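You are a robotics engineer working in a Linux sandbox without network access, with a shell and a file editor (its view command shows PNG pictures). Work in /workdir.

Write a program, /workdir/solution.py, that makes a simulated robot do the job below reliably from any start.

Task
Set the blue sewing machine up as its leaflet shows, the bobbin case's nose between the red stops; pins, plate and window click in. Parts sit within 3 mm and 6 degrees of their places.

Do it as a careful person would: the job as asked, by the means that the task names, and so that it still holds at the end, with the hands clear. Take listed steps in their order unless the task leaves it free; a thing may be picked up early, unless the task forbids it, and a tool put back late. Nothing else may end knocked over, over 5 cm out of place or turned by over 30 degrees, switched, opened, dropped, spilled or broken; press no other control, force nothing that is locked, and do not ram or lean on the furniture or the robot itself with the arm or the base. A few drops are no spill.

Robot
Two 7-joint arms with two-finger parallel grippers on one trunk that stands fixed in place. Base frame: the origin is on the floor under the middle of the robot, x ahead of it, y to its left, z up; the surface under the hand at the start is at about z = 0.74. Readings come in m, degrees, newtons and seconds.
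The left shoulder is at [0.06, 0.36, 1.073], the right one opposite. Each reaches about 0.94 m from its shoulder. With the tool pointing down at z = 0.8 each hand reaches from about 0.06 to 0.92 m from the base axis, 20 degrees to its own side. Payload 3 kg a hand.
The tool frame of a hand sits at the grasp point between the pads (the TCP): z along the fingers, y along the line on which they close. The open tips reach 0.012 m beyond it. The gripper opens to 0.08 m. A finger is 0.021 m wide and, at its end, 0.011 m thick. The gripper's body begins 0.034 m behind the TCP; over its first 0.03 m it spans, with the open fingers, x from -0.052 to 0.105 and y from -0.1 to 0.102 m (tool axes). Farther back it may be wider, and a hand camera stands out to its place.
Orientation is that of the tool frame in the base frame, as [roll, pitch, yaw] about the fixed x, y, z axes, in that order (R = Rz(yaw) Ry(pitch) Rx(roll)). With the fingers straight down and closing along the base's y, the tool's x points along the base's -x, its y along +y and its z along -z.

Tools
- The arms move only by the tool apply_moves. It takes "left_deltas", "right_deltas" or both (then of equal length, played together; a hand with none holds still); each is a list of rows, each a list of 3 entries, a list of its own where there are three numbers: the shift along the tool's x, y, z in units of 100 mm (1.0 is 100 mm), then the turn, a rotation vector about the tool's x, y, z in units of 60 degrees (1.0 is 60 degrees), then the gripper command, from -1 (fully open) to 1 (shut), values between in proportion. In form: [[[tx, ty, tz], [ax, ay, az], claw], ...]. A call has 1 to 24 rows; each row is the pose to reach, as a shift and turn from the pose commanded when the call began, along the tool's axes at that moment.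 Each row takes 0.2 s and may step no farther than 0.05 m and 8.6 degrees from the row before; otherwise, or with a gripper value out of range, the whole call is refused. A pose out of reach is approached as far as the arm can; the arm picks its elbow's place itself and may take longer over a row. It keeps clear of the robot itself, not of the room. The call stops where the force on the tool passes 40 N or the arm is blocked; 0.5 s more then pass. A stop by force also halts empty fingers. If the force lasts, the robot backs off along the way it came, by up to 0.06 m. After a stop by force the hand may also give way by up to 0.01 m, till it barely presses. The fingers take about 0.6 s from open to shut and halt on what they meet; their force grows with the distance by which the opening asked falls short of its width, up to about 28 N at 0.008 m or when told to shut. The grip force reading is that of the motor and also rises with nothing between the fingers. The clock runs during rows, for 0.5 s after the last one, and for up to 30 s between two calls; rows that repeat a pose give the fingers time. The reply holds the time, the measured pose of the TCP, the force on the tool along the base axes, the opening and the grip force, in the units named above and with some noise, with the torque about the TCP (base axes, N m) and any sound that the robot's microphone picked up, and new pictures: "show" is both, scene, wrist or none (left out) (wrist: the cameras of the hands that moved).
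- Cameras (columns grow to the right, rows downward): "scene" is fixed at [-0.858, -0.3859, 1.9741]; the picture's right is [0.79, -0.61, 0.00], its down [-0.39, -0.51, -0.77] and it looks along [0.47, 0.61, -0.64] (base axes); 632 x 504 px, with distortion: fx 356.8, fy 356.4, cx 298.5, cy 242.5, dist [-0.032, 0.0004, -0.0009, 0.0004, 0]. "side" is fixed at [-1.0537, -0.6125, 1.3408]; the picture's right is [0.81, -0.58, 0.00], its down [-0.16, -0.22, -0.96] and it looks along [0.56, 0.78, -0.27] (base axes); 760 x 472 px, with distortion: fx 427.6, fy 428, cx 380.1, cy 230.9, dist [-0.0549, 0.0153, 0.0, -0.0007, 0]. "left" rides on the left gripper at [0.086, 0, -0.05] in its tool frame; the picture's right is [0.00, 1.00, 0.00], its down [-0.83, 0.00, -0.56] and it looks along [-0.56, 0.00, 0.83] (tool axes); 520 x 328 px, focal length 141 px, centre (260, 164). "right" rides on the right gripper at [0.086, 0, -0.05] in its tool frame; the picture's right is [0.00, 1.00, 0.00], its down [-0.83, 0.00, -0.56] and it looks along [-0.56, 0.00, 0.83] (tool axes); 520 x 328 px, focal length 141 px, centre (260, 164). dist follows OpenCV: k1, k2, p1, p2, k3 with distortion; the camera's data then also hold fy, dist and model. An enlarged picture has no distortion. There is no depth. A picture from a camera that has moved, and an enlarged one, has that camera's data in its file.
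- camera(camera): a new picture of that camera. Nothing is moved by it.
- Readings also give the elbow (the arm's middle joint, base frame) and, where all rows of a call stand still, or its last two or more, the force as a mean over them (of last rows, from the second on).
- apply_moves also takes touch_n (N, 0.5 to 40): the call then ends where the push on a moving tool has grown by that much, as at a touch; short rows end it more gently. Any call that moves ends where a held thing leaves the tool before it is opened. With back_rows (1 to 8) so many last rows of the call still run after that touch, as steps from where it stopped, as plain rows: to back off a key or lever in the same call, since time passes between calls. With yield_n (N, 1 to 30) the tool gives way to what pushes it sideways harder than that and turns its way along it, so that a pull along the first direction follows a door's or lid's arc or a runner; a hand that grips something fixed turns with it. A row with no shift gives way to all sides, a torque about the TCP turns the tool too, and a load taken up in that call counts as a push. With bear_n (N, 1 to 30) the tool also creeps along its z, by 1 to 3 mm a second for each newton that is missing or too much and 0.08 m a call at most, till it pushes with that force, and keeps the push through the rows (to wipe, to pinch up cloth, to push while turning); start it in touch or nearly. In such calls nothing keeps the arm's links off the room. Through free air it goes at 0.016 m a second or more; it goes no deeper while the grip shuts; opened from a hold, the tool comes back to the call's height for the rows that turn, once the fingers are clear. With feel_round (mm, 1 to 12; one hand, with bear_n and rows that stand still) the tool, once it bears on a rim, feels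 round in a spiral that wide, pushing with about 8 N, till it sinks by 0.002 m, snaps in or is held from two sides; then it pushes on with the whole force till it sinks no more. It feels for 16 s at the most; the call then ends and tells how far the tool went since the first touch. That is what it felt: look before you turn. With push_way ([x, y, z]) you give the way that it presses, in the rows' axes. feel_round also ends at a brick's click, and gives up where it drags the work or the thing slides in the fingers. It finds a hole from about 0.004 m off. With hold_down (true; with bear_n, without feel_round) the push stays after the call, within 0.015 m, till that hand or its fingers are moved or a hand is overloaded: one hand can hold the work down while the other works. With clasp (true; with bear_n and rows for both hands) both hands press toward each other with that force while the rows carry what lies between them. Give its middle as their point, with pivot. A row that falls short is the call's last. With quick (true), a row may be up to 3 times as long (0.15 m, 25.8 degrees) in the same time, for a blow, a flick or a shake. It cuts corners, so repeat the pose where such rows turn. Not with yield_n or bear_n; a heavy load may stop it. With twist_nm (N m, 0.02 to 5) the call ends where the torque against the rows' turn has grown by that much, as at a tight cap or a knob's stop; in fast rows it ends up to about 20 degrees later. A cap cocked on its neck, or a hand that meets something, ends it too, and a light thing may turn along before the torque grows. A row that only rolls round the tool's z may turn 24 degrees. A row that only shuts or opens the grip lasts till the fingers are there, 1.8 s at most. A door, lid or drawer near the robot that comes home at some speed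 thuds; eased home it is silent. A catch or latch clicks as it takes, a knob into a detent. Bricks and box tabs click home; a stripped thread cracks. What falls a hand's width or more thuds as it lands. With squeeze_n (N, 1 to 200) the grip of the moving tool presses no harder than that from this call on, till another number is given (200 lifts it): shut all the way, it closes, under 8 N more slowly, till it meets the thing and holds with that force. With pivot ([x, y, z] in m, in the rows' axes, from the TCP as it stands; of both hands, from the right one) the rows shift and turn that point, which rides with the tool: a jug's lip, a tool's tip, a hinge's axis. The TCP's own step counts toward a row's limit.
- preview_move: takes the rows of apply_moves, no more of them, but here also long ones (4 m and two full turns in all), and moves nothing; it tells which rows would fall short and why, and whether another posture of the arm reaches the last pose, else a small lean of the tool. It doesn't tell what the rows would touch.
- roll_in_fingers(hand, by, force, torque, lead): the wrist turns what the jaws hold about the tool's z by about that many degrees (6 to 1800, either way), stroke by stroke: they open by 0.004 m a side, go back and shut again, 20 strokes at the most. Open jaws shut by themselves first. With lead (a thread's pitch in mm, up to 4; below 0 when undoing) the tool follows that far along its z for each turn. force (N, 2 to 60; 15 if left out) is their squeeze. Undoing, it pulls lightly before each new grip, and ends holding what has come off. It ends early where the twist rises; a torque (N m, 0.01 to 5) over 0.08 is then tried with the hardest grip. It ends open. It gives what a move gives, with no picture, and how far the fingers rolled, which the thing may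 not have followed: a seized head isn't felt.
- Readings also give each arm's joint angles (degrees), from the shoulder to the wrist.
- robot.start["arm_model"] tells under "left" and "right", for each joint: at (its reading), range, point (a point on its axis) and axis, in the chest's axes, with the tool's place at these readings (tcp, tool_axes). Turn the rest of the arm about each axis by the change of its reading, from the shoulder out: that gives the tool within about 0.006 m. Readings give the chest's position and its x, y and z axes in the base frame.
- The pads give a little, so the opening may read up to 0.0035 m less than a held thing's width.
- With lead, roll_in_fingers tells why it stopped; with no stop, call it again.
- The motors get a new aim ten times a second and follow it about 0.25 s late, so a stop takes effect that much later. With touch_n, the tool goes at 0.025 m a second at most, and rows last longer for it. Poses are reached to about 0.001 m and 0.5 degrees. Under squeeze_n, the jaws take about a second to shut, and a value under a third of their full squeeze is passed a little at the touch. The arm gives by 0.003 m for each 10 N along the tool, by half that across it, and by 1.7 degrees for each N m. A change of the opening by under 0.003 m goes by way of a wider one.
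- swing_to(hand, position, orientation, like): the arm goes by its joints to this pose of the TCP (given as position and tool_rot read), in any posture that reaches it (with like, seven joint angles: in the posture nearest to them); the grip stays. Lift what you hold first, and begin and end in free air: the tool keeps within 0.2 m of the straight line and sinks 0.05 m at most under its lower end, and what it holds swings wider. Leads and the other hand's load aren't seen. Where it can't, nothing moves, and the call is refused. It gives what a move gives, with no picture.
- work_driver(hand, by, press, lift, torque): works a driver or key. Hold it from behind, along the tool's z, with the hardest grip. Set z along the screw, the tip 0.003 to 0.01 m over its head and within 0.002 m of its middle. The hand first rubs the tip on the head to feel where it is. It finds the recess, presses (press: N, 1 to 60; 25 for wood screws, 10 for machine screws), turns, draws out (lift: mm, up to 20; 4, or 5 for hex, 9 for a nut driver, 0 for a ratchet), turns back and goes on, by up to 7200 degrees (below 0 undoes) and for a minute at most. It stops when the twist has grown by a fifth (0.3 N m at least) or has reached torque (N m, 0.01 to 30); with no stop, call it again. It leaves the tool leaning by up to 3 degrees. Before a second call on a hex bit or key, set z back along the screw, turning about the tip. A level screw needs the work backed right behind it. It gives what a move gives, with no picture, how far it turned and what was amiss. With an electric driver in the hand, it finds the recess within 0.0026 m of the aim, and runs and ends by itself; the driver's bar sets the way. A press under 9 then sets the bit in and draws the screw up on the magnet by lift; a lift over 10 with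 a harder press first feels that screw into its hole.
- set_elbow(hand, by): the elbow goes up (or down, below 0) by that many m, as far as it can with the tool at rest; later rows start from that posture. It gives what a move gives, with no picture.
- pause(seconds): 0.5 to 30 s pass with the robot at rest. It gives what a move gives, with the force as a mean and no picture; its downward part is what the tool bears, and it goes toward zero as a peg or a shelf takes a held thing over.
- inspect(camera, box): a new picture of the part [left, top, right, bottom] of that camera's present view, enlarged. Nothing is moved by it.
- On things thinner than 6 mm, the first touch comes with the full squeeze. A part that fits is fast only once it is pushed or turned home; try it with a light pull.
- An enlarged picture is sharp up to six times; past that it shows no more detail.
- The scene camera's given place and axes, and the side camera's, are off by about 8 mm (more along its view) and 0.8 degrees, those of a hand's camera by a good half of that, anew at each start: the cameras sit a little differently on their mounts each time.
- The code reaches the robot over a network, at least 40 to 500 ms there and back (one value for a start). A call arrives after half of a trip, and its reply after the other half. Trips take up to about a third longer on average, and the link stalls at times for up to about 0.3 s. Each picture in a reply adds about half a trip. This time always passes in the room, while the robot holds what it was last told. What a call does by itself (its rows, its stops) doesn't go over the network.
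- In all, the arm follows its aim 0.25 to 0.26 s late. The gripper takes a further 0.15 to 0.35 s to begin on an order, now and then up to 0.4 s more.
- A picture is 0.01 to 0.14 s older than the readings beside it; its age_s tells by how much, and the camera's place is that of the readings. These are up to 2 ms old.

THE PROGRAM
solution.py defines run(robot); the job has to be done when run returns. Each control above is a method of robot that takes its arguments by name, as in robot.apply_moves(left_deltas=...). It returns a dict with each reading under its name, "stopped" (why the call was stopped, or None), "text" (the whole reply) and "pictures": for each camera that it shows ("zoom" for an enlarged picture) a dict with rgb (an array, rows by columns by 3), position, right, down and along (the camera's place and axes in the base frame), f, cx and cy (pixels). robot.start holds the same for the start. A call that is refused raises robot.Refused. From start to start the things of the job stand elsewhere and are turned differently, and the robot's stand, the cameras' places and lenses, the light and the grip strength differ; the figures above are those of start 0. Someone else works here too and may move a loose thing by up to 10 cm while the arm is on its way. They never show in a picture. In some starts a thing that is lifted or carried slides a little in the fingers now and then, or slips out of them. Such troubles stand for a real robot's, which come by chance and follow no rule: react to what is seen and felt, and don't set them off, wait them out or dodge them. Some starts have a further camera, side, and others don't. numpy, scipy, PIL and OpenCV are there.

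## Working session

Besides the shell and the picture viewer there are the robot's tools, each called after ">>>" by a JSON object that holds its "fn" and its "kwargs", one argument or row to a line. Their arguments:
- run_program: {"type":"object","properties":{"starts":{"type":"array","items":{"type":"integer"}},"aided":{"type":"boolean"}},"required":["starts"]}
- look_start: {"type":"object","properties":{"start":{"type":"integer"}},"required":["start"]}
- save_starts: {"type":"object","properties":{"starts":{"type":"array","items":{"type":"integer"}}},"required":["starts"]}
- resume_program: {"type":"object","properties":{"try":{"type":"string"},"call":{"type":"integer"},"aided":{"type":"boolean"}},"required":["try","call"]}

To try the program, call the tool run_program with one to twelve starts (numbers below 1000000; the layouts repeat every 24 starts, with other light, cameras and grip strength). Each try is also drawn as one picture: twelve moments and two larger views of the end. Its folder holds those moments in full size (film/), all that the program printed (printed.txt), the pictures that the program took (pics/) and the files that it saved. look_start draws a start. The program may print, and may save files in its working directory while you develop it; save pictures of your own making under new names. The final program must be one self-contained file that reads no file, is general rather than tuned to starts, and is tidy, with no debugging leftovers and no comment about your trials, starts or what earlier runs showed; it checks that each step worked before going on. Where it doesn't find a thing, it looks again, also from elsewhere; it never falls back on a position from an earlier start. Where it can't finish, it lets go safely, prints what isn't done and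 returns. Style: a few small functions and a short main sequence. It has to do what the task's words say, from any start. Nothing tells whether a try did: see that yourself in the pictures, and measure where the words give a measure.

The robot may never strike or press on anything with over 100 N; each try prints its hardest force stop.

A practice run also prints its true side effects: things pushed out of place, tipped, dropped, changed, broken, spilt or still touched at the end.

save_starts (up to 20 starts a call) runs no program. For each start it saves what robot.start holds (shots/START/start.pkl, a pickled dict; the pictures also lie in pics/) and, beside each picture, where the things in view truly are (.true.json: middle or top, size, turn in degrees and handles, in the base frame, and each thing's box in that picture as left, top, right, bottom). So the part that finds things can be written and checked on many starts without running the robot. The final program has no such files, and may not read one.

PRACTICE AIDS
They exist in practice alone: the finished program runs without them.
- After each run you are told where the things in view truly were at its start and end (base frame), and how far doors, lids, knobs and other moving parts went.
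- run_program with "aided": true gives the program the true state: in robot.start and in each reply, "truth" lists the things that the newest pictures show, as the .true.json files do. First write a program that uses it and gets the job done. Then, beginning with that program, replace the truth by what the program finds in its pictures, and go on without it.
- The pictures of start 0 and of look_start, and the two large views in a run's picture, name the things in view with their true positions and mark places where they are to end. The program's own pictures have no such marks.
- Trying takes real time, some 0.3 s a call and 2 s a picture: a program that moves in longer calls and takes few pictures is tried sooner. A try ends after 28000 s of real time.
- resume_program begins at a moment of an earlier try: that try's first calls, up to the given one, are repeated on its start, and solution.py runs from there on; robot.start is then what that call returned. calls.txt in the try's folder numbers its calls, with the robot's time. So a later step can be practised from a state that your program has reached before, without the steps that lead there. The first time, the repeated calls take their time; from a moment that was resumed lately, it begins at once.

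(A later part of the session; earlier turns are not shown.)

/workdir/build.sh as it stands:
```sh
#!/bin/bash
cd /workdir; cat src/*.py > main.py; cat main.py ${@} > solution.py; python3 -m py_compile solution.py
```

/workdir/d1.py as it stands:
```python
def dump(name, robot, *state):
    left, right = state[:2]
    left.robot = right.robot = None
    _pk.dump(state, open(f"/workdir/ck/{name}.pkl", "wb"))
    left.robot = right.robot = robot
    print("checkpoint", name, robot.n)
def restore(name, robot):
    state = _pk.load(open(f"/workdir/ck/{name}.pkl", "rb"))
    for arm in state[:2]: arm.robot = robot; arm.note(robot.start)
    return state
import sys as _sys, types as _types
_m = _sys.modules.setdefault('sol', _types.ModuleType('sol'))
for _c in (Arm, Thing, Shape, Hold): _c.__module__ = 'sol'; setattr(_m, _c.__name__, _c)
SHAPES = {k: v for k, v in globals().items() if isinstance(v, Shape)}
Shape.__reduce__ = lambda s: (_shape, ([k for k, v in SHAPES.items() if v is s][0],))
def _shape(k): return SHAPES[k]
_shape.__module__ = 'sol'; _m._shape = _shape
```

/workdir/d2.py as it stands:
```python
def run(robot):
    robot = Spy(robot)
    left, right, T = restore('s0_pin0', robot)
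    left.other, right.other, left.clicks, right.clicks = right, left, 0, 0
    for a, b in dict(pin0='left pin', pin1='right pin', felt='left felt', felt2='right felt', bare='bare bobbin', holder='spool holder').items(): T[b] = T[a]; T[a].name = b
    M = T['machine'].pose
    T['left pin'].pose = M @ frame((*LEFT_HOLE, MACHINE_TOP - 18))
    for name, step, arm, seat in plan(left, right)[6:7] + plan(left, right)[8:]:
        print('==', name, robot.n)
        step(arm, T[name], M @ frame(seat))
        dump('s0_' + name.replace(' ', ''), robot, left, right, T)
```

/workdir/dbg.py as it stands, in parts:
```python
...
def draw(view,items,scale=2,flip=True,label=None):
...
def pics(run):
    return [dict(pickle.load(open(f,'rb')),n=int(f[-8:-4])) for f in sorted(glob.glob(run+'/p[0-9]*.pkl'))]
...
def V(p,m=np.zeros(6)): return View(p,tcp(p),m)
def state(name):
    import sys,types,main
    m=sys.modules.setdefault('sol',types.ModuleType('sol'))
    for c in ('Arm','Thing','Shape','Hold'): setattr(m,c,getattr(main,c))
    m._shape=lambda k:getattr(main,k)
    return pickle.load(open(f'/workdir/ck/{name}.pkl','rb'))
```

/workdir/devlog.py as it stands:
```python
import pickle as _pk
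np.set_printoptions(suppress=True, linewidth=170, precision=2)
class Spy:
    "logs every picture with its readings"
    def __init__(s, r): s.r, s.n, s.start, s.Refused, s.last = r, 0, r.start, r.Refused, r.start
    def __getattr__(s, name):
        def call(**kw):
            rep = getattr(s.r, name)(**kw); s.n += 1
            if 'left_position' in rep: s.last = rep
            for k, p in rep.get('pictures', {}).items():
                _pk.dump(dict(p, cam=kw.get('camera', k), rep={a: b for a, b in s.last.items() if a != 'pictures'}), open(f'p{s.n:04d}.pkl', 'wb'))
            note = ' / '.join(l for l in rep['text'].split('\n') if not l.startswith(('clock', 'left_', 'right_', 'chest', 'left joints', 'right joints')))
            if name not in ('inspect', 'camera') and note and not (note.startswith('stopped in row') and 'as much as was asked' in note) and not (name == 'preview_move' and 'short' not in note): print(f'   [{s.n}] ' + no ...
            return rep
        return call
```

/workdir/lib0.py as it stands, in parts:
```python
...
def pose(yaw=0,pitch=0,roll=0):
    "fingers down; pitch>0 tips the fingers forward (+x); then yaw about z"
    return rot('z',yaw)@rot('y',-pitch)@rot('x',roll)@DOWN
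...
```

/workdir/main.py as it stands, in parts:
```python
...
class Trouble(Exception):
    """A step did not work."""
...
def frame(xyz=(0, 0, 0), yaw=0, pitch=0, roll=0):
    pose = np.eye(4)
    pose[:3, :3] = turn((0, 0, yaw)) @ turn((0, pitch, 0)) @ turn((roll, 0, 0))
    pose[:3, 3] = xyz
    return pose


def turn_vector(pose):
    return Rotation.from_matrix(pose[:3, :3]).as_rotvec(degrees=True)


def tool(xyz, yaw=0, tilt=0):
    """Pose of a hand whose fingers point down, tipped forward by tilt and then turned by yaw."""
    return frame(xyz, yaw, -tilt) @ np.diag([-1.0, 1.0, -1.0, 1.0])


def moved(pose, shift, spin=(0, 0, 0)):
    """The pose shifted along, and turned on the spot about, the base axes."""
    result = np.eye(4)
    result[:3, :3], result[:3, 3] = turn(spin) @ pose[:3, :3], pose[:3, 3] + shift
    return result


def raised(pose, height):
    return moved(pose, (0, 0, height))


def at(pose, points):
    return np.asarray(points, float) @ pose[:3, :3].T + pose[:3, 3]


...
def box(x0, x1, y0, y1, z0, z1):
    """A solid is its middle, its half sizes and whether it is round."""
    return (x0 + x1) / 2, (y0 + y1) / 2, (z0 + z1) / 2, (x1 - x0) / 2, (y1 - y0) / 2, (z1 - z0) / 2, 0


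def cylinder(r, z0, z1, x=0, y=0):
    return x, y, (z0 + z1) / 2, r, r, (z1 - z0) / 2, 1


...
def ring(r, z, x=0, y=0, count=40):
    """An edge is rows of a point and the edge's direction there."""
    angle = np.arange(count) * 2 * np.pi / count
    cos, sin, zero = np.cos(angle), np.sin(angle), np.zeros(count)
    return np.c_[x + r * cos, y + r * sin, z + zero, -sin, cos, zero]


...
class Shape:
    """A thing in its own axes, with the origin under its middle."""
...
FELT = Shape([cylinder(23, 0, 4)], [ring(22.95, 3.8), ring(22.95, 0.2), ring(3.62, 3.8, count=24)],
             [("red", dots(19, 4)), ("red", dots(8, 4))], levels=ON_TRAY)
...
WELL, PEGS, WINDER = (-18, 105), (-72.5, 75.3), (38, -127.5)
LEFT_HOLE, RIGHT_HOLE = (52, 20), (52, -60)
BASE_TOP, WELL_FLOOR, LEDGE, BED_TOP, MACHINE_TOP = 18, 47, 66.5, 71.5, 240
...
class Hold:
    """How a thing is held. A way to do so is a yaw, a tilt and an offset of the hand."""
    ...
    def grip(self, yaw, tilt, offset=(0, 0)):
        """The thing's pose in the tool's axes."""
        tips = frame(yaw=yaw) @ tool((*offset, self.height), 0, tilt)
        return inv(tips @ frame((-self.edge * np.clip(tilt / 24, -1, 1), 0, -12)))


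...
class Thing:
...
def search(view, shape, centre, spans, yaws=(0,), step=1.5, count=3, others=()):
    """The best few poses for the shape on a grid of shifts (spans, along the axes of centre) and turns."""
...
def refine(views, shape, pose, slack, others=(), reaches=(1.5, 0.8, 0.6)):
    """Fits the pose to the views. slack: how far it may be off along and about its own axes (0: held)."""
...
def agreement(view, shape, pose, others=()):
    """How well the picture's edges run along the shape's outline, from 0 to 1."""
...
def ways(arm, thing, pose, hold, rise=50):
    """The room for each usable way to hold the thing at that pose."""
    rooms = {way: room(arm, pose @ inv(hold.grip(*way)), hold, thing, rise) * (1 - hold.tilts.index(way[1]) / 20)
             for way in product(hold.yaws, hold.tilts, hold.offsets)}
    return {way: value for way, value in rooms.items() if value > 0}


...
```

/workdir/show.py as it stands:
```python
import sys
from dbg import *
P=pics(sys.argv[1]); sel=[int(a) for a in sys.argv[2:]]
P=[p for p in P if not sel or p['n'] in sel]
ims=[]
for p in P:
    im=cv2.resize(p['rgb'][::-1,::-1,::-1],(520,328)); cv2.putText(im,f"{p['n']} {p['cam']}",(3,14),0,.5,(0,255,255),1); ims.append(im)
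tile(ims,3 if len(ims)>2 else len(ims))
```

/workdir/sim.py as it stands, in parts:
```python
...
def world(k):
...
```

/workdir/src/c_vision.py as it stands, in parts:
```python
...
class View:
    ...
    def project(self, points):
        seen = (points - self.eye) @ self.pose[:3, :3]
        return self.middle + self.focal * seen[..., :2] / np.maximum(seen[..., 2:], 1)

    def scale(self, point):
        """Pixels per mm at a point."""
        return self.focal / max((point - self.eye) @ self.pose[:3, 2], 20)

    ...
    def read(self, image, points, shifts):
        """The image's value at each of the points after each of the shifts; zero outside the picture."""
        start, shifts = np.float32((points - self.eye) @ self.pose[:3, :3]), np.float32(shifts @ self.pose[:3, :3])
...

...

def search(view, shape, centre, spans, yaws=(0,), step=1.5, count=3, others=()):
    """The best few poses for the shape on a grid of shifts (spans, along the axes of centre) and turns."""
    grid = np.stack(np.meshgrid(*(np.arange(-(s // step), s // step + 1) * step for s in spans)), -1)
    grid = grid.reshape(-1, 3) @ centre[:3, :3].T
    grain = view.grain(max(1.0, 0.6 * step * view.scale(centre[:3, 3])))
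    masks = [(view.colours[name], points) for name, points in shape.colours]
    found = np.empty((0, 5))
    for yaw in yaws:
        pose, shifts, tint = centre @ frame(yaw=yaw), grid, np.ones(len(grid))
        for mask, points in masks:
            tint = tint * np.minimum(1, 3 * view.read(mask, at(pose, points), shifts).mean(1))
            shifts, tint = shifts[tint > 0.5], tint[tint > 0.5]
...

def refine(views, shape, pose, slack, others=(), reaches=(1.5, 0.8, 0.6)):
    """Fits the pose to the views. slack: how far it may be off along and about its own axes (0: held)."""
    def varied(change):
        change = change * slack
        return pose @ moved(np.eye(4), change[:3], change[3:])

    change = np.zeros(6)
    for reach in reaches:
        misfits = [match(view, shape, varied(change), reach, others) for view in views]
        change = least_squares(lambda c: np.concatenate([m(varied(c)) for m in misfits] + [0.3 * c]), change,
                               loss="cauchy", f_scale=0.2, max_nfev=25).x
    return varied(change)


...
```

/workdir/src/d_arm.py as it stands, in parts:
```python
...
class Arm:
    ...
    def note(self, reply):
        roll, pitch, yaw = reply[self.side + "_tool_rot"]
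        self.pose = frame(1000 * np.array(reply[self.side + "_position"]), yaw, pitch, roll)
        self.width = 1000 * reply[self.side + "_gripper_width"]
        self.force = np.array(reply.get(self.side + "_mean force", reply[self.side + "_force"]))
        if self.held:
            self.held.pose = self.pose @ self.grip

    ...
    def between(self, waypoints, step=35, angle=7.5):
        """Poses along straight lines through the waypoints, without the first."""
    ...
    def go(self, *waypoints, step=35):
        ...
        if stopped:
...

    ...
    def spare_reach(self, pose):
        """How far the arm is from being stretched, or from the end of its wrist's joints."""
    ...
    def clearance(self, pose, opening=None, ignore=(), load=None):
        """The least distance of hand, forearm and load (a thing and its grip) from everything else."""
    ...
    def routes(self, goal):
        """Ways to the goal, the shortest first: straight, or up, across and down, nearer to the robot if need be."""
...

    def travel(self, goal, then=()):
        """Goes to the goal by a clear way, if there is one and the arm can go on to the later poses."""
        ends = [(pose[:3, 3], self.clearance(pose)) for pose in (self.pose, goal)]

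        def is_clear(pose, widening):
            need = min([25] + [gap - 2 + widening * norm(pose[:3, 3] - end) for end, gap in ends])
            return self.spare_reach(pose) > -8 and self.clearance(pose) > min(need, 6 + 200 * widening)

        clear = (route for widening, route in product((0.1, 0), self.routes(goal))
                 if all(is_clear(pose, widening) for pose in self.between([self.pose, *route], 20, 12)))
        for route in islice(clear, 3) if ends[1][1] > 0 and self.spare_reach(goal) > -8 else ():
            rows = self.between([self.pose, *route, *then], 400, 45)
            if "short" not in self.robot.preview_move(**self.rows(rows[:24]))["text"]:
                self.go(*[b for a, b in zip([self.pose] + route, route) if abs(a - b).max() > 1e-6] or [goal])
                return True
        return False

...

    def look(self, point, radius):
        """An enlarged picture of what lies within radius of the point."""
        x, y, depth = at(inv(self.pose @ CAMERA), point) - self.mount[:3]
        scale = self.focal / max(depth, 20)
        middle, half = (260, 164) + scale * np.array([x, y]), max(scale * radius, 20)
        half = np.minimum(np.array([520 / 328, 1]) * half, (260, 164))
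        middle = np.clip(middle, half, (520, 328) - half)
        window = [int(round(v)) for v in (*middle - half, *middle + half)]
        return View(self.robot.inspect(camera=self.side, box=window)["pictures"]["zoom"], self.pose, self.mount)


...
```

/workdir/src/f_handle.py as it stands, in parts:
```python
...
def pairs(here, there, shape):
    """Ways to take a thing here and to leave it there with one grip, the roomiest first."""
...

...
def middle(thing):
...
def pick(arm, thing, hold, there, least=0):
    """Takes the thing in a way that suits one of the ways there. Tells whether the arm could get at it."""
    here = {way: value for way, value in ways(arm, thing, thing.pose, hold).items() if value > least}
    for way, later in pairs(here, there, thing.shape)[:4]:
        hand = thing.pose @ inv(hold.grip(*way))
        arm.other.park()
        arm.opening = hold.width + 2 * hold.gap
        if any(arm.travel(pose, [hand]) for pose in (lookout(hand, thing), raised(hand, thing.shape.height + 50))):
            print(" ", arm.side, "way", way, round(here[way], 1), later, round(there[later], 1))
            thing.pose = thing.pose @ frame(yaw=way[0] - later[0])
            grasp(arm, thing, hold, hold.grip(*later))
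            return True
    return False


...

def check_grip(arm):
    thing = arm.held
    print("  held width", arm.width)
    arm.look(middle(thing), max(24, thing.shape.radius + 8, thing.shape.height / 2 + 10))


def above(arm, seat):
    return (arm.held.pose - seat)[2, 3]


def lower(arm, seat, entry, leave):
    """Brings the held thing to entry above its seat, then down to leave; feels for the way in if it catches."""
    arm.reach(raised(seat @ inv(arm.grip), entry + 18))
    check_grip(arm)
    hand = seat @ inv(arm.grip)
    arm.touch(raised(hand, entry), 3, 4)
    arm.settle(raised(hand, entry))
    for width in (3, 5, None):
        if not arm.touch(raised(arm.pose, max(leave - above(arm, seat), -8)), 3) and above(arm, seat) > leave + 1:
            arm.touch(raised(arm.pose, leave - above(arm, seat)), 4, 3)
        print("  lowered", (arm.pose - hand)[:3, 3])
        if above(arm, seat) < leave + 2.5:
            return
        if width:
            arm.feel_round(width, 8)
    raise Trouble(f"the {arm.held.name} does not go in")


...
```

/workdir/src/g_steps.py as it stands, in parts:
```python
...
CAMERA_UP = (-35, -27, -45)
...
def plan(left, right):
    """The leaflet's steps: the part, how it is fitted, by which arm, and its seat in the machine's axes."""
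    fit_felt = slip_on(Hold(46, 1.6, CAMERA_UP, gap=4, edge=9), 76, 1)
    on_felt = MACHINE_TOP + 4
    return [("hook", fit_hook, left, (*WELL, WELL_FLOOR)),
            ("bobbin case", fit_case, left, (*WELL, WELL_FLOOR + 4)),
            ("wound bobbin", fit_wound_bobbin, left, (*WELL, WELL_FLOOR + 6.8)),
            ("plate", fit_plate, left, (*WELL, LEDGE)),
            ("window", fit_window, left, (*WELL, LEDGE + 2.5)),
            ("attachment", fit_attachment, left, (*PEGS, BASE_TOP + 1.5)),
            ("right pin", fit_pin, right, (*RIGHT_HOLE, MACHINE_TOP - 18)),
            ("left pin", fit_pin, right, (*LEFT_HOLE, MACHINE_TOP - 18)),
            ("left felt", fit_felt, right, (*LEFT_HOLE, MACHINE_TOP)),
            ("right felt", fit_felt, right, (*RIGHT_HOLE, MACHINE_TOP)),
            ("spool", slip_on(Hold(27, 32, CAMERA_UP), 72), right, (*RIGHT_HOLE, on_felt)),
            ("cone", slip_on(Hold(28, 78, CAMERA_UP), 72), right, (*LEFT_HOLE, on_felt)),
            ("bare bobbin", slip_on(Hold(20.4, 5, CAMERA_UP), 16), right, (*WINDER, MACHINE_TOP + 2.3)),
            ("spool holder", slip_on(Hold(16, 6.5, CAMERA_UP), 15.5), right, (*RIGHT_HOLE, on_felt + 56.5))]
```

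```bash
cd /workdir && head -40 runs/021_start0/printed.txt | cut -c1-170; python3 show.py runs/021_start0
```

```text
== right pin 0
  left way (300, 40, (0, 0)) 12.0 (225, 40, (0, 0)) 12
  measure right pin [-0.03 -1.49  0.  ] 0.0 0.96
  measure right pin [ 0.53 -0.52  0.  ] 0.0 0.91
  width 4.7
  held width 4.7
  width 5.0
  held width 5.0
  lowered [-0.13 -0.21 13.65]
   [34] the right tool went since the first touch: [-0.0005, -0.0001, -0.0043] / heard: snap / stopped in row 3 (right hand): it sank and bears again, or is held from two
  lowered [-0.73 -0.31  3.65]
  pressed [0.63 0.36 0.45] 1
checkpoint s0_rightpin 42
== left felt 42
   [43] right hand would fall short: row 6, 7, 8 (row 6: joint 1, 7 at its end (1 is at the shoulder); short by 0.027 m and 111.0 degrees; another posture of the arm reac
   [44] right hand would fall short: row 7, 8, 9, 10 (row 7: joint 1, 7 at its end (1 is at the shoulder); short by 0.027 m and 111.0 degrees; another posture of the arm 
   [45] right hand would fall short: row 6, 7, 8 (row 6: joint 1, 7 at its end (1 is at the shoulder); short by 0.021 m and 95.0 degrees; another posture of the arm reach
   [46] right hand would fall short: row 6, 7, 8 (row 6: joint 1 at its end (1 is at the shoulder); short by 0.062 m and 267.0 degrees; another posture of the arm reaches
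   [47] right hand would fall short: row 7, 8, 9, 10 (row 7: joint 1, 7 at its end (1 is at the shoulder); short by 0.022 m and 99.0 degrees; another posture of the arm r
   [48] right hand would fall short: row 7, 8, 9, 10 (row 7: joint 1, 7 at its end (1 is at the shoulder); short by 0.02 m and 91.0 degrees; another posture of the arm re
   [49] right hand would fall short: row 6, 7, 8 (row 6: joint 1, 7 at its end (1 is at the shoulder); short by 0.027 m and 111.0 degrees; another posture of the arm reac
   [50] right hand would fall short: row 7, 8, 9, 10 (row 7: joint 1, 7 at its end (1 is at the shoulder); short by 0.027 m and 111.0 degrees; another posture of the arm 
   [51] right hand would fall short: row 6, 7, 8 (row 6: joint 1, 7 at its end (1 is at the shoulder); short by 0.021 m and 95.0 degrees; another posture of the arm reach
   [52] right hand would fall short: row 6, 7, 8 (row 6: joint 1 at its end (1 is at the shoulder); short by 0.062 m and 267.0 degrees; another posture of the arm reaches
   [53] right hand would fall short: row 7, 8, 9, 10 (row 7: joint 1, 7 at its end (1 is at the shoulder); short by 0.022 m and 99.0 degrees; another posture of the arm r
   [54] right hand would fall short: row 7, 8, 9, 10 (row 7: joint 1, 7 at its end (1 is at the shoulder); short by 0.02 m and 91.0 degrees; another posture of the arm re
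   [55] right hand would fall short: row 6, 7, 8 (row 6: joint 1, 7 at its end (1 is at the shoulder); short by 0.027 m and 111.0 degrees; another posture of the arm reac
   [56] right hand would fall short: row 7, 8, 9, 10 (row 7: joint 1, 7 at its end (1 is at the shoulder); short by 0.027 m and 111.0 degrees; another posture of the arm 
   [57] right hand would fall short: row 6, 7, 8 (row 6: joint 1, 7 at its end (1 is at the shoulder); short by 0.021 m and 95.0 degrees; another posture of the arm reach
   [58] right hand would fall short: row 6, 7, 8 (row 6: joint 1 at its end (1 is at the shoulder); short by 0.062 m and 267.0 degrees; another posture of the arm reaches
   [59] right hand would fall short: row 7, 8, 9, 10 (row 7: joint 1, 7 at its end (1 is at the shoulder); short by 0.022 m and 99.0 degrees; another posture of the arm r
   [60] right hand would fall short: row 7, 8, 9, 10 (row 7: joint 1, 7 at its end (1 is at the shoulder); short by 0.02 m and 91.0 degrees; another posture of the arm re
   [61] right hand would fall short: row 6, 7, 8 (row 6: joint 1, 7 at its end (1 is at the shoulder); short by 0.027 m and 111.0 degrees; another posture of the arm reac
   [62] right hand would fall short: row 7, 8, 9, 10 (row 7: joint 1, 7 at its end (1 is at the shoulder); short by 0.027 m and 111.0 degrees; another posture of the arm 
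   [63] right hand would fall short: row 6, 7, 8 (row 6: joint 1, 7 at its end (1 is at the shoulder); short by 0.021 m and 95.0 degrees; another posture of the arm reach
   [64] right hand would fall short: row 6, 7, 8 (row 6: joint 1 at its end (1 is at the shoulder); short by 0.062 m and 267.0 degrees; another posture of the arm reaches
   [65] right hand would fall short: row 7, 8, 9, 10 (row 7: joint 1, 7 at its end (1 is at the shoulder); short by 0.022 m and 99.0 degrees; another posture of the arm r
   [66] right hand would fall short: row 7, 8, 9, 10 (row 7: joint 1, 7 at its end (1 is at the shoulder); short by 0.02 m and 91.0 degrees; another posture of the arm re
  left way (45, 15, (0, 0)) 5.1 (0, 15, (0, 0)) 11.4
  measure left felt [0.1  0.25 0.  ] -0.0 0.92
```

View /workdir/v/a.png

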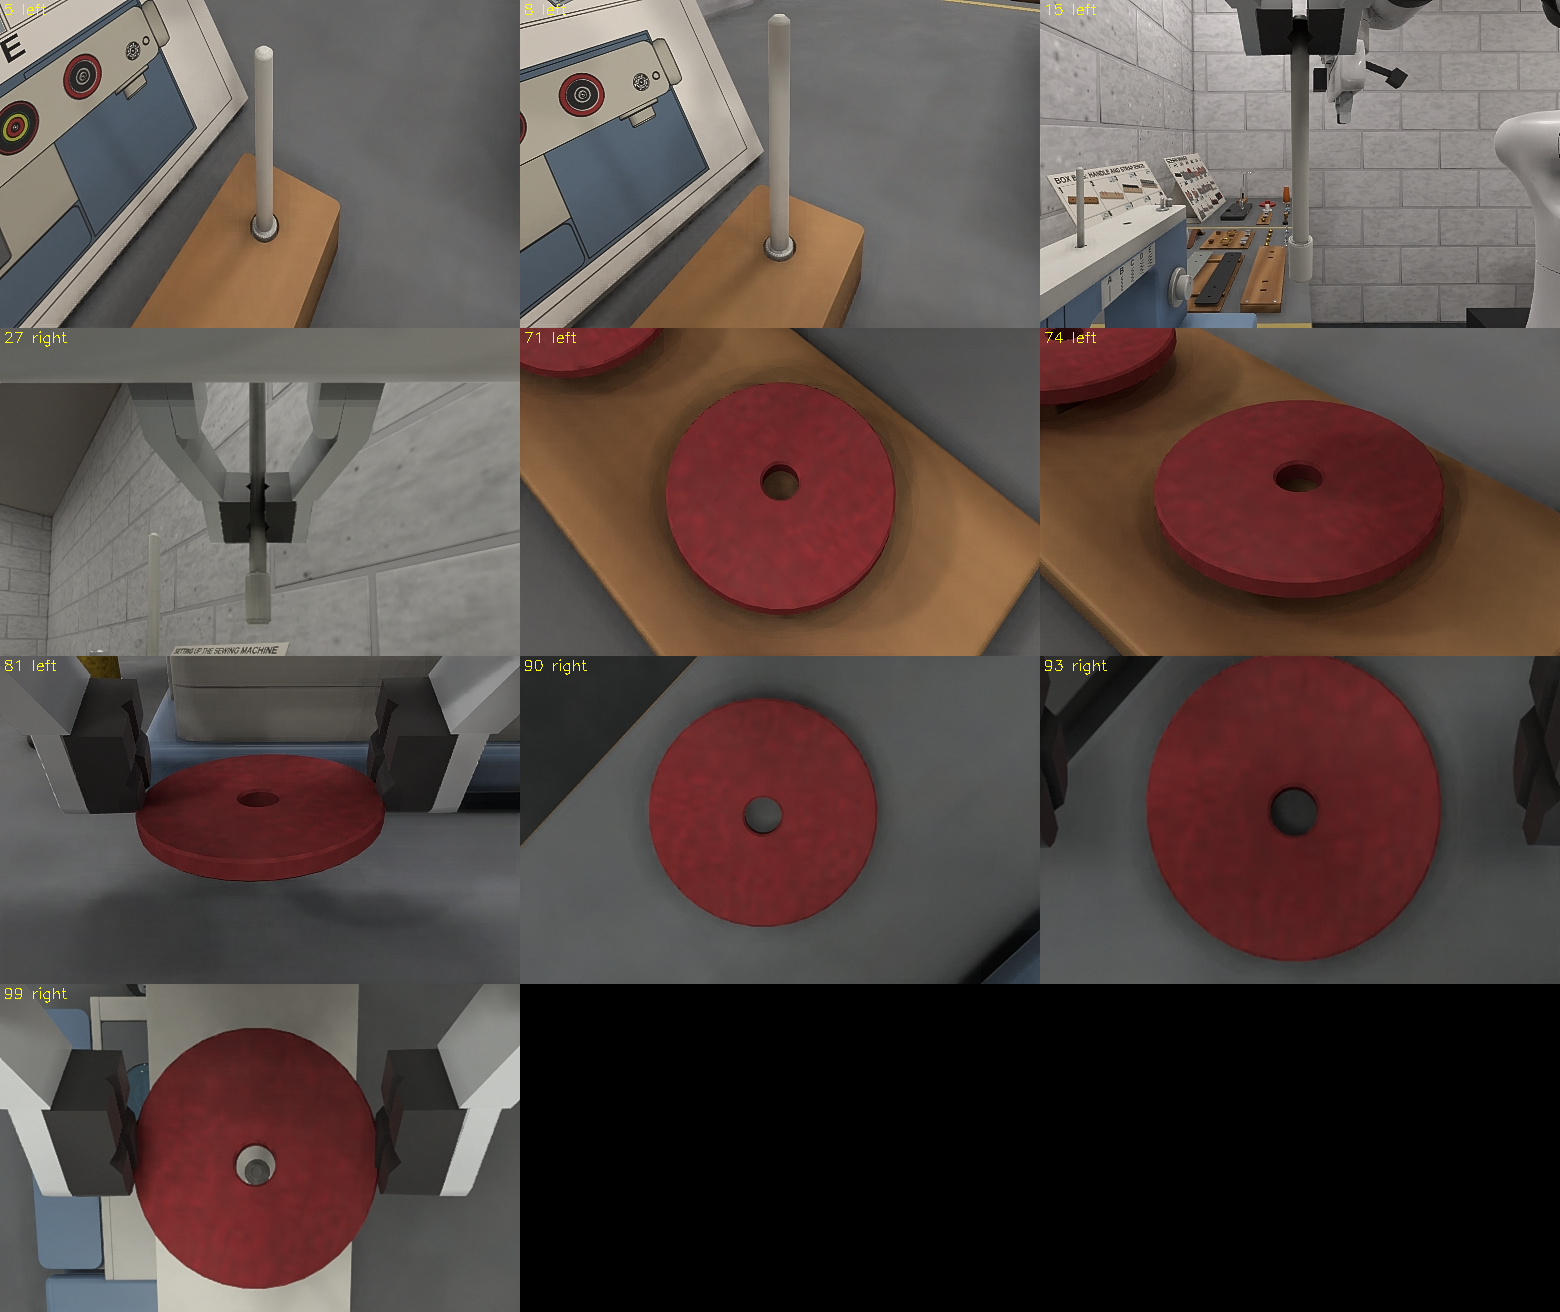

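```bash
cd /workdir && cat > t11.py <<'E'
from sim import *
for run in ('018','019','021'):
  for p in pics(f'runs/{run}_start0'): print(run,p['n'],p['cam'],p['rep']['left_joint angles'],p['rep']['right_joint angles'])
P={p['n']:p for p in pics('runs/021_start0')}
left,right,T=state('s0_rightpin'); M=T['machine'].pose; print(right.mount,left.mount)
v=V(P[99],right.mount); seat=M@frame((*LEFT_HOLE,MACHINE_TOP))
g=raised(seat,97); print('hand',v.hand[:3,3],(v.hand@Hold(46,1.6,(),edge=9).grip(90,-45))[:3,3],'want',g[:3,3])
q=search(v,FELT,g,(4,4,0),step=0.5,count=1)[0]
for sl in ((3,3,0,0,0,0),(3,3,3,0,0,0),(3,3,3,9,9,0)):
    r=refine([v],FELT,q,np.array(sl)); print(r[:3,3]-g[:3,3],turn_vector(r),agreement(v,FELT,r))
TIP=Shape([cylinder(3,0,94)],[ring(3,92.5,count=24)]); pin=raised(seat,-18)
t=refine([v],TIP,pin,np.array((2,2,0,0,0,0))); print(t[:3,3]-pin[:3,3])
im=draw(v,[(FELT,r),(TIP,pin)],3); cv2.imwrite('v/a.png',im[250:750,450:1100])
E
python3 t11.py
```

```text
018 3 left [26.4, 45.0, -9.4, 76.1, -8.0, 35.1, 30.8] [6.9, -36.2, -13.8, 144.8, -8.5, 70.8, -1.3]
018 5 left [26.0, 51.2, -9.3, 76.4, -8.1, 28.1, 31.8] [6.9, -36.2, -13.8, 144.8, -8.5, 70.8, -1.3]
018 16 right [-4.7, -10.7, 31.1, 129.2, 62.8, 54.7, -99.8] [56.9, -15.4, -30.2, 132.7, 44.9, 48.0, -91.1]
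018 20 left [-4.7, -10.7, 31.1, 129.2, 62.8, 54.7, -99.8] [61.4, -3.9, -28.3, 130.7, 58.7, 41.7, -99.2]
018 27 left [-7.0, -16.9, 25.2, 128.5, 59.7, 64.9, -98.5] [61.4, -3.9, -28.3, 130.7, 58.7, 41.7, -99.2]
018 32 right [-40.2, -38.7, 25.8, 143.9, 16.4, 72.8, -24.8] [84.9, 37.1, -72.6, 117.4, -63.5, 19.4, 116.0]
018 44 right [-40.1, -38.7, 25.8, 143.9, 16.4, 72.7, -24.7] [57.3, 15.4, -44.8, 101.3, 10.1, 58.2, 9.8]
018 47 left [0.6, 54.1, 32.1, 67.9, -33.5, 38.7, 10.3] [57.3, 15.4, -44.8, 101.3, 10.0, 58.1, 9.9]
018 49 left [1.7, 60.3, 30.3, 67.2, -37.3, 33.5, 13.2] [57.3, 15.4, -44.8, 101.3, 10.0, 58.2, 9.9]
019 11 right [-40.3, -38.9, 25.9, 144.0, 16.6, 72.7, -24.6] [62.6, 8.7, -46.8, 120.6, -6.3, 24.7, 22.9]
019 14 right [-40.2, -38.8, 25.9, 144.0, 16.6, 72.7, -24.6] [41.1, 15.4, -36.1, 105.5, 44.4, 55.6, -86.8]
021 5 left [-9.4, 50.6, 37.6, 82.3, 0.0, 23.9, -47.3] [19.0, -38.0, -24.0, 143.7, -15.1, 72.6, 4.5]
021 8 left [-3.6, 61.7, 34.3, 73.3, -1.7, 21.1, -47.9] [19.0, -38.0, -23.9, 143.8, -15.1, 72.5, 4.5]
021 15 left [-69.4, 44.4, 105.6, 137.2, 8.5, 24.5, -68.1] [19.0, -38.0, -23.9, 143.8, -15.1, 72.6, 4.5]
021 27 right [-137.1, 48.5, 138.4, 142.7, -30.4, 79.0, 18.7] [119.4, -29.5, -105.6, 120.9, 74.3, 11.1, -115.2]
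021 71 left [-124.9, -44.3, 142.0, 98.8, 18.0, 40.1, 58.2] [128.6, 43.3, -145.7, 143.4, 23.5, 75.5, -31.0]
021 74 left [-124.5, -50.2, 145.0, 99.5, 20.4, 34.1, 60.7] [128.6, 43.4, -145.7, 143.4, 23.5, 75.5, -31.0]
021 81 left [-109.7, -40.7, 156.1, 116.5, 13.1, 16.6, 40.6] [128.6, 43.4, -145.7, 143.4, 23.6, 75.6, -31.0]
021 90 right [-131.5, 52.5, 134.9, 142.0, -34.3, 82.2, 22.3] [107.9, 54.7, -56.7, 128.5, 0.3, 29.0, -74.8]
021 93 right [-131.4, 52.5, 134.9, 142.0, -34.3, 82.2, 22.3] [103.3, 55.8, -55.9, 129.7, -0.3, 23.6, -76.0]
021 99 right [-131.4, 52.5, 134.9, 142.0, -34.4, 82.3, 22.3] [66.0, 56.1, -69.1, 68.8, 6.4, 90.8, -83.5]
[-0.27  0.44 -3.02  0.35 -0.3   0.22] [ 0.71  3.98 -0.14  0.38 -0.11  0.33]
hand [ 709.8 -176.4 1093.6] [ 709.74 -178.46 1077.14] want [ 709.91 -179.96 1077.22]
[-0.37 -2.45  0.  ] [ 0.    0.   -0.03] 0.9149950515920361
[-0.31 -2.48  1.03] [ 0.    0.   -0.03] 0.9052938321349422
[-0.28 -2.45  0.78] [ 1.73 -1.54 -0.03] 0.9183517223796338
[-0.19  0.26  0.  ]
```

View /workdir/v/a.png

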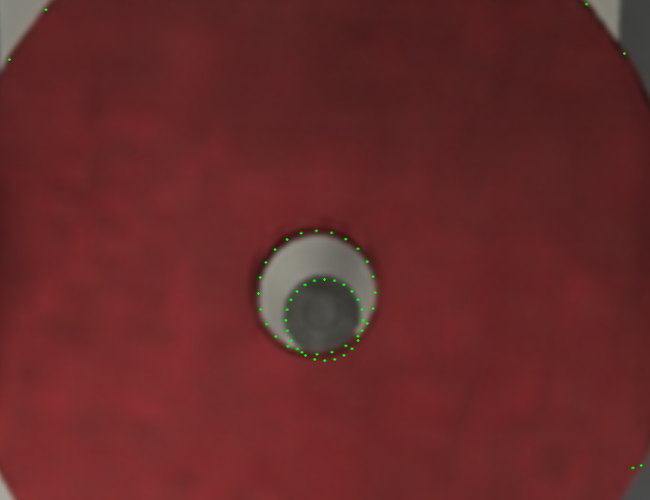

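```bash
cd /workdir && python3 - <<'E'
s=open('src/d_arm.py').read()
s=s.replace('''        self.width = 1000 * reply[self.side + "_gripper_width"]
''','''        self.width, self.joints = 1000 * reply[self.side + "_gripper_width"], reply[self.side + "_joint angles"]
''')
s=s.replace('''        self.force = np.array(reply.get(self.side + "_mean force", reply[self.side + "_force"]))
''','')
old=s[s.index("    def travel("):s.index("    def look(")]
new='''    def clear_routes(self, goal):
        """The routes that keep their distance from everything, the generous ones first."""
        ends = [(pose[:3, 3], self.clearance(pose)) for pose in (self.pose, goal)]

        def is_clear(pose, most, widening):
            need = min([most] + [gap - 2 + widening * norm(pose[:3, 3] - end) for end, gap in ends])
            return self.spare_reach(pose) > -8 and self.clearance(pose) > need

        if ends[1][1] > 0 and self.spare_reach(goal) > -8:
            for margins, route in product(((25, 0.1), (8, 0)), self.routes(goal)):
                if all(is_clear(pose, *margins) for pose in self.between([self.pose, *route], 20, 12)):
                    yield route

    def travel(self, goal, then=(), untwist=True):
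        """Goes to the goal by a clear way, if there is one and the arm can go on to the later poses."""
        route = None
        for route in islice(self.clear_routes(goal), 2):
            rows = self.between([self.pose, *route, *then], 400, 45)
            if "short" not in self.robot.preview_move(**self.rows(rows[:24]))["text"]:
                self.go(*[b for a, b in zip([self.pose] + route, route) if abs(a - b).max() > 1e-6] or [goal])
                return True
        if route and untwist and self.is_twisted():
            self.park()
            return self.travel(goal, then, False)
        return False

    def reach(self, goal, then=(), untwist=True):
        if not self.travel(goal, then, untwist):
            raise Trouble(f"the {self.side} hand has no clear way to {goal[:3, 3].round()}")

    def is_twisted(self):
        return max(abs(self.joints[2]), abs(self.joints[4])) > 30

    def park(self):
        """Goes to the resting place, where the upper arm stands upright and can be turned back."""
        rest = tool((570, 430 * self.sign, self.things[0].pose[2, 3] + 400))
        if norm(self.pose - rest) > 10:
            self.travel(rest, untwist=False) or self.reach(moved(self.pose, (rest - self.pose)[:3, 3]), untwist=False)
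        if self.is_twisted() or norm(self.pose - rest) > 10:
            self.note(self.robot.swing_to(hand=self.side, position=(rest[:3, 3] / 1000).tolist(),
                                          orientation=[180, 0, 180], like=[0, 0, 0, 115, 0, 65, 0]))
            print("  swung", self.side, self.joints, (self.pose - rest)[:3, 3])

'''
s=s.replace(old,new)
open('src/d_arm.py','w').write(s)

s=open('src/f_handle.py').read()
old=s[s.index("def check_grip("):s.index("def above(")]
new='''def check_grip(arm):
    """Looks at the thing in the fingers, and notes how it sits there if it has slid."""
    thing, shape, half = arm.held, arm.held.shape, arm.width / 2 + 0.5
    view = arm.look(middle(thing), max(24, shape.radius + 10, shape.height / 2 + 10))
    pads = [Thing("", Shape([box(-9, 9, half, half + 15, -34, 12), box(-9, 9, -half - 15, -half, -34, 12)]), arm.pose)]
    noted = agreement(view, shape, thing.pose, pads)
    best = best_fit(view, shape, thing.pose, arm.pose, pads)
    change = inv(thing.pose) @ best
    shift = norm(view.project(at(best, shape.points)) - view.project(at(thing.pose, shape.points)), axis=1).mean() / view.scale(middle(thing))
    print("  held", round(arm.width, 1), "agree", round(noted, 2), round(agreement(view, shape, best, pads), 2), "shift", round(shift, 2), (best - thing.pose)[:3, 3], turn_vector(change))
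    if shift > 0.5 and agreement(view, shape, best, pads) > noted + 0.05:
        thing.pose, arm.grip = best, inv(arm.pose) @ best


def best_fit(view, shape, pose, hand, others):
    """The pose that fits the view best, among those into which a thing can slide between the fingers of that hand."""
    pivot = hand @ frame((0, 0, 9))
    starts = [pose]
    for pitch in (0, -10, 10):
        turned = pivot @ frame(pitch=pitch) @ inv(pivot) @ pose
        starts += search(view, shape, turned, (6, 0, 6), step=0.75, count=1, others=others, axes=hand)
    fits = [refine([view], shape, start, (2, 0.3, 2, 0, 4, 0), others, axes=pivot) for start in starts]
    return max(fits, key=lambda fit: agreement(view, shape, fit, others) - 0.01 * norm((fit - pose)[:3, 3]))


'''
s=s.replace(old,new)
s=s.replace('''    for way, later in pairs(here, there, thing.shape)[:4]:
''','''    best = {}
    for way, later in pairs(here, there, thing.shape):
        best.setdefault(way, later)
    for way, later in islice(best.items(), 4):
''')
s=s.replace('''    arm.reach(raised(seat @ inv(arm.grip), entry + 18))
''','''    hand = seat @ inv(arm.grip)
    arm.reach(raised(hand, entry + 18), [hand])
''')
open('src/f_handle.py','w').write(s)

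s=open('src/c_vision.py').read()
s=s.replace('''step=1.5, count=3, others=()):
    """The best few poses for the shape on a grid of shifts (spans, along the axes of centre) and turns."""''','''step=1.5, count=3, others=(), axes=None):
    """The best few poses for the shape on a grid of shifts (spans, along the axes or those of centre) and turns."""''')
s=s.replace("grid.reshape(-1, 3) @ centre[:3, :3].T","grid.reshape(-1, 3) @ (centre if axes is None else axes)[:3, :3].T")
old=s[s.index("def refine("):s.index("    change = np.zeros(6)\n    for reach")]
new='''def refine(views, shape, pose, slack, others=(), reaches=(1.5, 0.8, 0.6), axes=None):
    """Fits the pose to the views. slack: how far it may be off along and about the axes or its own (0: held)."""
    axes = pose if axes is None else axes
    within = inv(axes) @ pose

    def varied(change):
        change = change * slack
        return axes @ moved(np.eye(4), change[:3], change[3:]) @ within

'''
s=s.replace(old,new)
open('src/c_vision.py','w').write(s)

s=open('src/g_steps.py').read()
s=s.replace("Hold(46, 1.6, CAMERA_UP, gap=4, edge=9)","Hold(46, 2, (-27, -35), gap=4, edge=7)")
open('src/g_steps.py','w').write(s)
s=open('d2.py').read()
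s=s[:s.index("    left, right, T =")]+'''    left, right, T = restore('s0_rightpin', robot)
    M = T['machine'].pose
    left.park(); right.park()
    for name, step, arm, seat in plan(left, right)[8:]:
        print('==', name, robot.n)
        step(arm, T[name], M @ frame(seat))
        dump('s0_' + name.replace(' ', ''), robot, left, right, T)
'''
open('d2.py','w').write(s)
E
./build.sh devlog.py d1.py d2.py
```

```text
(no output)
```

>>> {"fn": "resume_program", "kwargs": {
  "try": "021_start0",
  "call": 326
}}

```text
start 0: the program crashed; ended at 521 s after 6 calls; force stops 0; side effects: none; picture: runs/022_start0/film.png
truly, at the start (base frame, m): rotary hook middle [0.564, 0.068, 0.746], turned -2.0 degrees; bobbin case middle [0.568, 0.171, 0.746], turned 163.0 degrees; wound bobbin middle [0.561, 0.228, 0.746], turned -105.0 degrees; bare bobbin middle [0.564, 0.324, 0.746], turned -115.0 degrees; flat-bed attachment middle [0.812, 0.263, 0.766], turned 92.0 degrees; spool felt middle [0.69, 0.18, 0.755], turned -90.0 degrees; spool felt middle [0.69, 0.11, 0.755], turned -90.0 degrees; sewing cone middle [0.804, 0.398, 0.788], turned 13.0 degrees; thread spool middle [0.712, 0.015, 0.768], turned 77.0 degrees; spool holder middle [0.63, 0.004, 0.746], turned -112.0 degrees; hook plate middle [0.69, 0.315, 0.755], turned -90.0 degrees; bobbin window middle [0.69, 0.235, 0.758], turned -90.0 degrees; spool pin middle [0.837, 0.102, 0.793], turned -86.0 degrees; spool pin middle [0.84, 0.047, 0.793], turned -86.0 degrees; blue sewing machine stitch dial middle [0.665, -0.312, 0.875], turned to 0.0 degrees (shut 0.0, open 240.0); blue sewing machine handwheel middle [0.708, -0.374, 0.925], turned to 0.0 degrees (shut 0.0, open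 360.0)
truly, at the end (base frame, m): bare bobbin middle [0.564, 0.324, 0.746], turned -115.0 degrees; flat-bed attachment middle [0.585, -0.125, 0.786], turned 90.0 degrees; spool felt middle [0.69, 0.18, 0.755], turned -90.0 degrees; spool felt middle [0.69, 0.11, 0.755], turned -90.0 degrees; sewing cone middle [0.804, 0.398, 0.788], turned 13.0 degrees; thread spool middle [0.712, 0.015, 0.768], turned 77.0 degrees; spool holder middle [0.63, 0.004, 0.746], turned -112.0 degrees; hook plate middle [0.64, -0.095, 0.81], turned -90.0 degrees; bobbin window middle [0.64, -0.095, 0.815], turned -90.0 degrees; spool pin middle [0.71, -0.18, 1.009], turned 60.0 degrees; spool pin middle [0.71, -0.26, 1.009], turned -166.0 degrees; blue sewing machine handwheel middle [0.708, -0.374, 0.925], turned to -0.0 degrees (shut 0.0, open 360.0); blue sewing machine stitch dial middle [0.665, -0.312, 0.875], turned to 0.0 degrees (shut 0.0, open 240.0); blue sewing machine middle [0.658, -0.199, 0.869], turned -90.0 degrees; stiffener strip middle [0.685, -0.625, 0.754], turned -90.0 degrees
truly, parts that move: blue sewing machine stitch dial turns from 0 (shut) to 240 (open) degrees: 0 at the start, 0 to 0 on the way, 0 at the end; blue sewing machine handwheel turns from 0 (shut) to 360 (open) degrees: 0 at the start, 0 to 0 on the way, -0 at the end
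  swung left [-9.4, -8.2, 1.6, 117.6, 0.0, 70.4, -8.0] [-0.1   0.1   0.48]
  swung right [-1.7, -8.2, -5.8, 117.6, -0.6, 70.4, -7.3] [-0.2   0.3  -0.12]
== left felt 6
Traceback (most recent call last):
  File "solution.py", line 1071, in run
    step(arm, T[name], M @ frame(seat))
    ~~~~^^^^^^^^^^^^^^^^^^^^^^^^^^^^^^^
  File "solution.py", line 1005, in step
    fetch(arm, part, hold, ways(arm, part, seat, hold, entry + 21))
    ~~~~~^^^^^^^^^^^^^^^^^^^^^^^^^^^^^^^^^^^^^^^^^^^^^^^^^^^^^^^^^^
  File "solution.py", line 834, in fetch
    raise Trouble(f"neither hand can get at the {thing.name}")
<run_path>.Trouble: neither hand can get at the left felt
```

```bash
cd /workdir && python3 - <<'E'
s=open('src/g_steps.py').read()
s=s.replace("Hold(46, 2, (-27, -35), gap=4, edge=7), 76, 1)","Hold(46, 2.4, (-45,), gap=4, edge=8), 76, 1)")
s=s.replace("ways(arm, part, seat, hold, entry + 21))","ways(arm, part, raised(seat, 4), hold, entry + 17))")
open('src/g_steps.py','w').write(s)
E
./build.sh devlog.py d1.py d2.py; cat > t11.py <<'E'
from sim import *
for k in (0,1,3,5,6,23):
    l,r,T=world(k); M=T['machine'].pose; print(k,M[:2,3])
    T['pin'].pose,T['pin2'].pose=[M@frame((*h,MACHINE_TOP-18)) for h in (RIGHT_HOLE,LEFT_HOLE)]
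    for n,seat,hold,e in (('felt',(*LEFT_HOLE,240),Hold(46, 2.4, (-45,), gap=4, edge=8),76),('felt2',(*RIGHT_HOLE,240),Hold(46, 2.4, (-45,), gap=4, edge=8),76),('spool',(*RIGHT_HOLE,244),Hold(27,32,CAMERA_UP),72),('cone',(*LEFT_HOLE,244),Hold(28,78,CAMERA_UP),72),('bare',(*WINDER,242.3),Hold(20.4,5,CAMERA_UP),16),('holder',(*RIGHT_HOLE,300.5),Hold(16,6.5,CAMERA_UP),16)):
        seat=M@frame(seat); w=ways(r,T[n],raised(seat,4),hold,e+17); b=sorted(w,key=w.get)[::-1][:7]
        print('   ',n,' '.join(f'{x[0]},{x[1]}={w[x]:.0f}' for x in b)); T[n].pose=seat
E
python3 t11.py
```

```text
0 [ 658. -200.]
    felt 180,-45=5 165,-45=5 150,-45=5 135,-45=5 120,-45=5 105,-45=5 90,-45=5
    felt2 300,-45=5 285,-45=5 180,-45=5 195,-45=2 315,-45=1
    spool 300,-35=12 285,-35=12 270,-35=12 180,-35=12 120,-35=12 300,-27=11 285,-27=11
    cone 285,-35=12 180,-35=12 165,-35=12 150,-35=12 135,-35=12 120,-35=12 105,-35=12
    bare 285,-27=9 270,-27=9 285,-35=9 270,-35=9 285,-45=7 270,-45=7 300,-27=7
    holder 315,-27=8 300,-27=8 285,-27=8 180,-27=8 300,-35=8 285,-35=8 270,-35=8
1 [ 658. -300.]
    felt 180,-45=5 165,-45=5 150,-45=5 135,-45=5 120,-45=5 105,-45=5 90,-45=5
    felt2 285,-45=5 180,-45=4 300,-45=3 195,-45=0
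    spool 285,-35=12 270,-35=12 120,-35=12 300,-27=11 285,-27=11 270,-27=11 135,-27=11
    cone 285,-35=12 270,-35=12 180,-35=12 165,-35=12 150,-35=12 135,-35=12 120,-35=12
    bare 285,-27=9 270,-27=9 285,-35=9 270,-35=9 255,-35=9 255,-27=8 285,-45=7
    holder 300,-27=8 285,-27=8 270,-27=8 300,-35=8 285,-35=8 270,-35=8 135,-27=8
3 [ 658. -150.]
    felt 180,-45=5 165,-45=5 150,-45=5 135,-45=5 120,-45=5 105,-45=5 90,-45=2
    felt2 300,-45=5 285,-45=5 180,-45=5 195,-45=4 315,-45=1
    spool 300,-35=12 285,-35=12 180,-35=12 120,-35=12 300,-27=11 285,-27=11 180,-27=11
    cone 285,-35=12 195,-35=12 180,-35=12 165,-35=12 150,-35=12 135,-35=12 120,-35=12
    bare 285,-27=9 285,-35=9 270,-35=9 270,-27=9 285,-45=7 270,-45=7 300,-27=7
    holder 300,-27=8 285,-27=8 180,-27=8 300,-35=8 285,-35=8 180,-35=8 135,-27=8
5 [ 708. -250.]
    felt 180,-45=5 165,-45=5 150,-45=5 135,-45=5 120,-45=5 105,-45=5 90,-45=3
    felt2 180,-45=5 285,-45=4 195,-45=1
    spool 270,-35=12 180,-35=12 120,-35=12 270,-27=11 180,-27=11 135,-27=11 120,-27=11
    cone 180,-35=12 165,-35=12 150,-35=12 135,-35=12 120,-35=12 180,-27=11 165,-27=11
    bare 285,-27=9 270,-27=9 285,-35=9 270,-35=9 285,-45=7 270,-45=7 255,-35=7
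    holder 285,-27=8 270,-27=8 180,-27=8 270,-35=8 180,-35=8 135,-27=8 120,-27=7
6 [ 758. -150.]
    felt 180,-45=5 165,-45=5 150,-45=5 135,-45=5 120,-45=2
    felt2 180,-45=5 195,-45=3
    spool 180,-35=12 180,-27=11 135,-27=11 180,-45=11 120,-35=10 195,-35=8 195,-27=8
    cone 195,-35=12 180,-35=12 165,-35=12 150,-35=12 195,-27=11 180,-27=11 165,-27=11
    bare 270,-35=9 270,-27=9 270,-45=7 285,-27=5 285,-35=4 255,-45=3 255,-35=3
    holder 180,-27=8 180,-35=8 135,-27=8 180,-45=7 120,-35=6 120,-27=6 165,-27=6
23 [ 758. -200.]
    felt 180,-45=5 165,-45=5 150,-45=5 135,-45=5 120,-45=5 105,-45=0
    felt2 180,-45=5 195,-45=2
    spool 180,-35=12 120,-35=12 180,-27=11 135,-27=11 120,-27=11 180,-45=11 270,-45=6
    cone 180,-35=12 165,-35=12 150,-35=12 135,-35=12 180,-27=11 165,-27=11 150,-27=11
    bare 270,-27=9 270,-35=9 270,-45=7 285,-27=5 255,-45=4 255,-35=4 255,-27=3
    holder 180,-27=8 180,-35=8 135,-27=8 120,-27=7 180,-45=7 120,-35=6 165,-27=6
```

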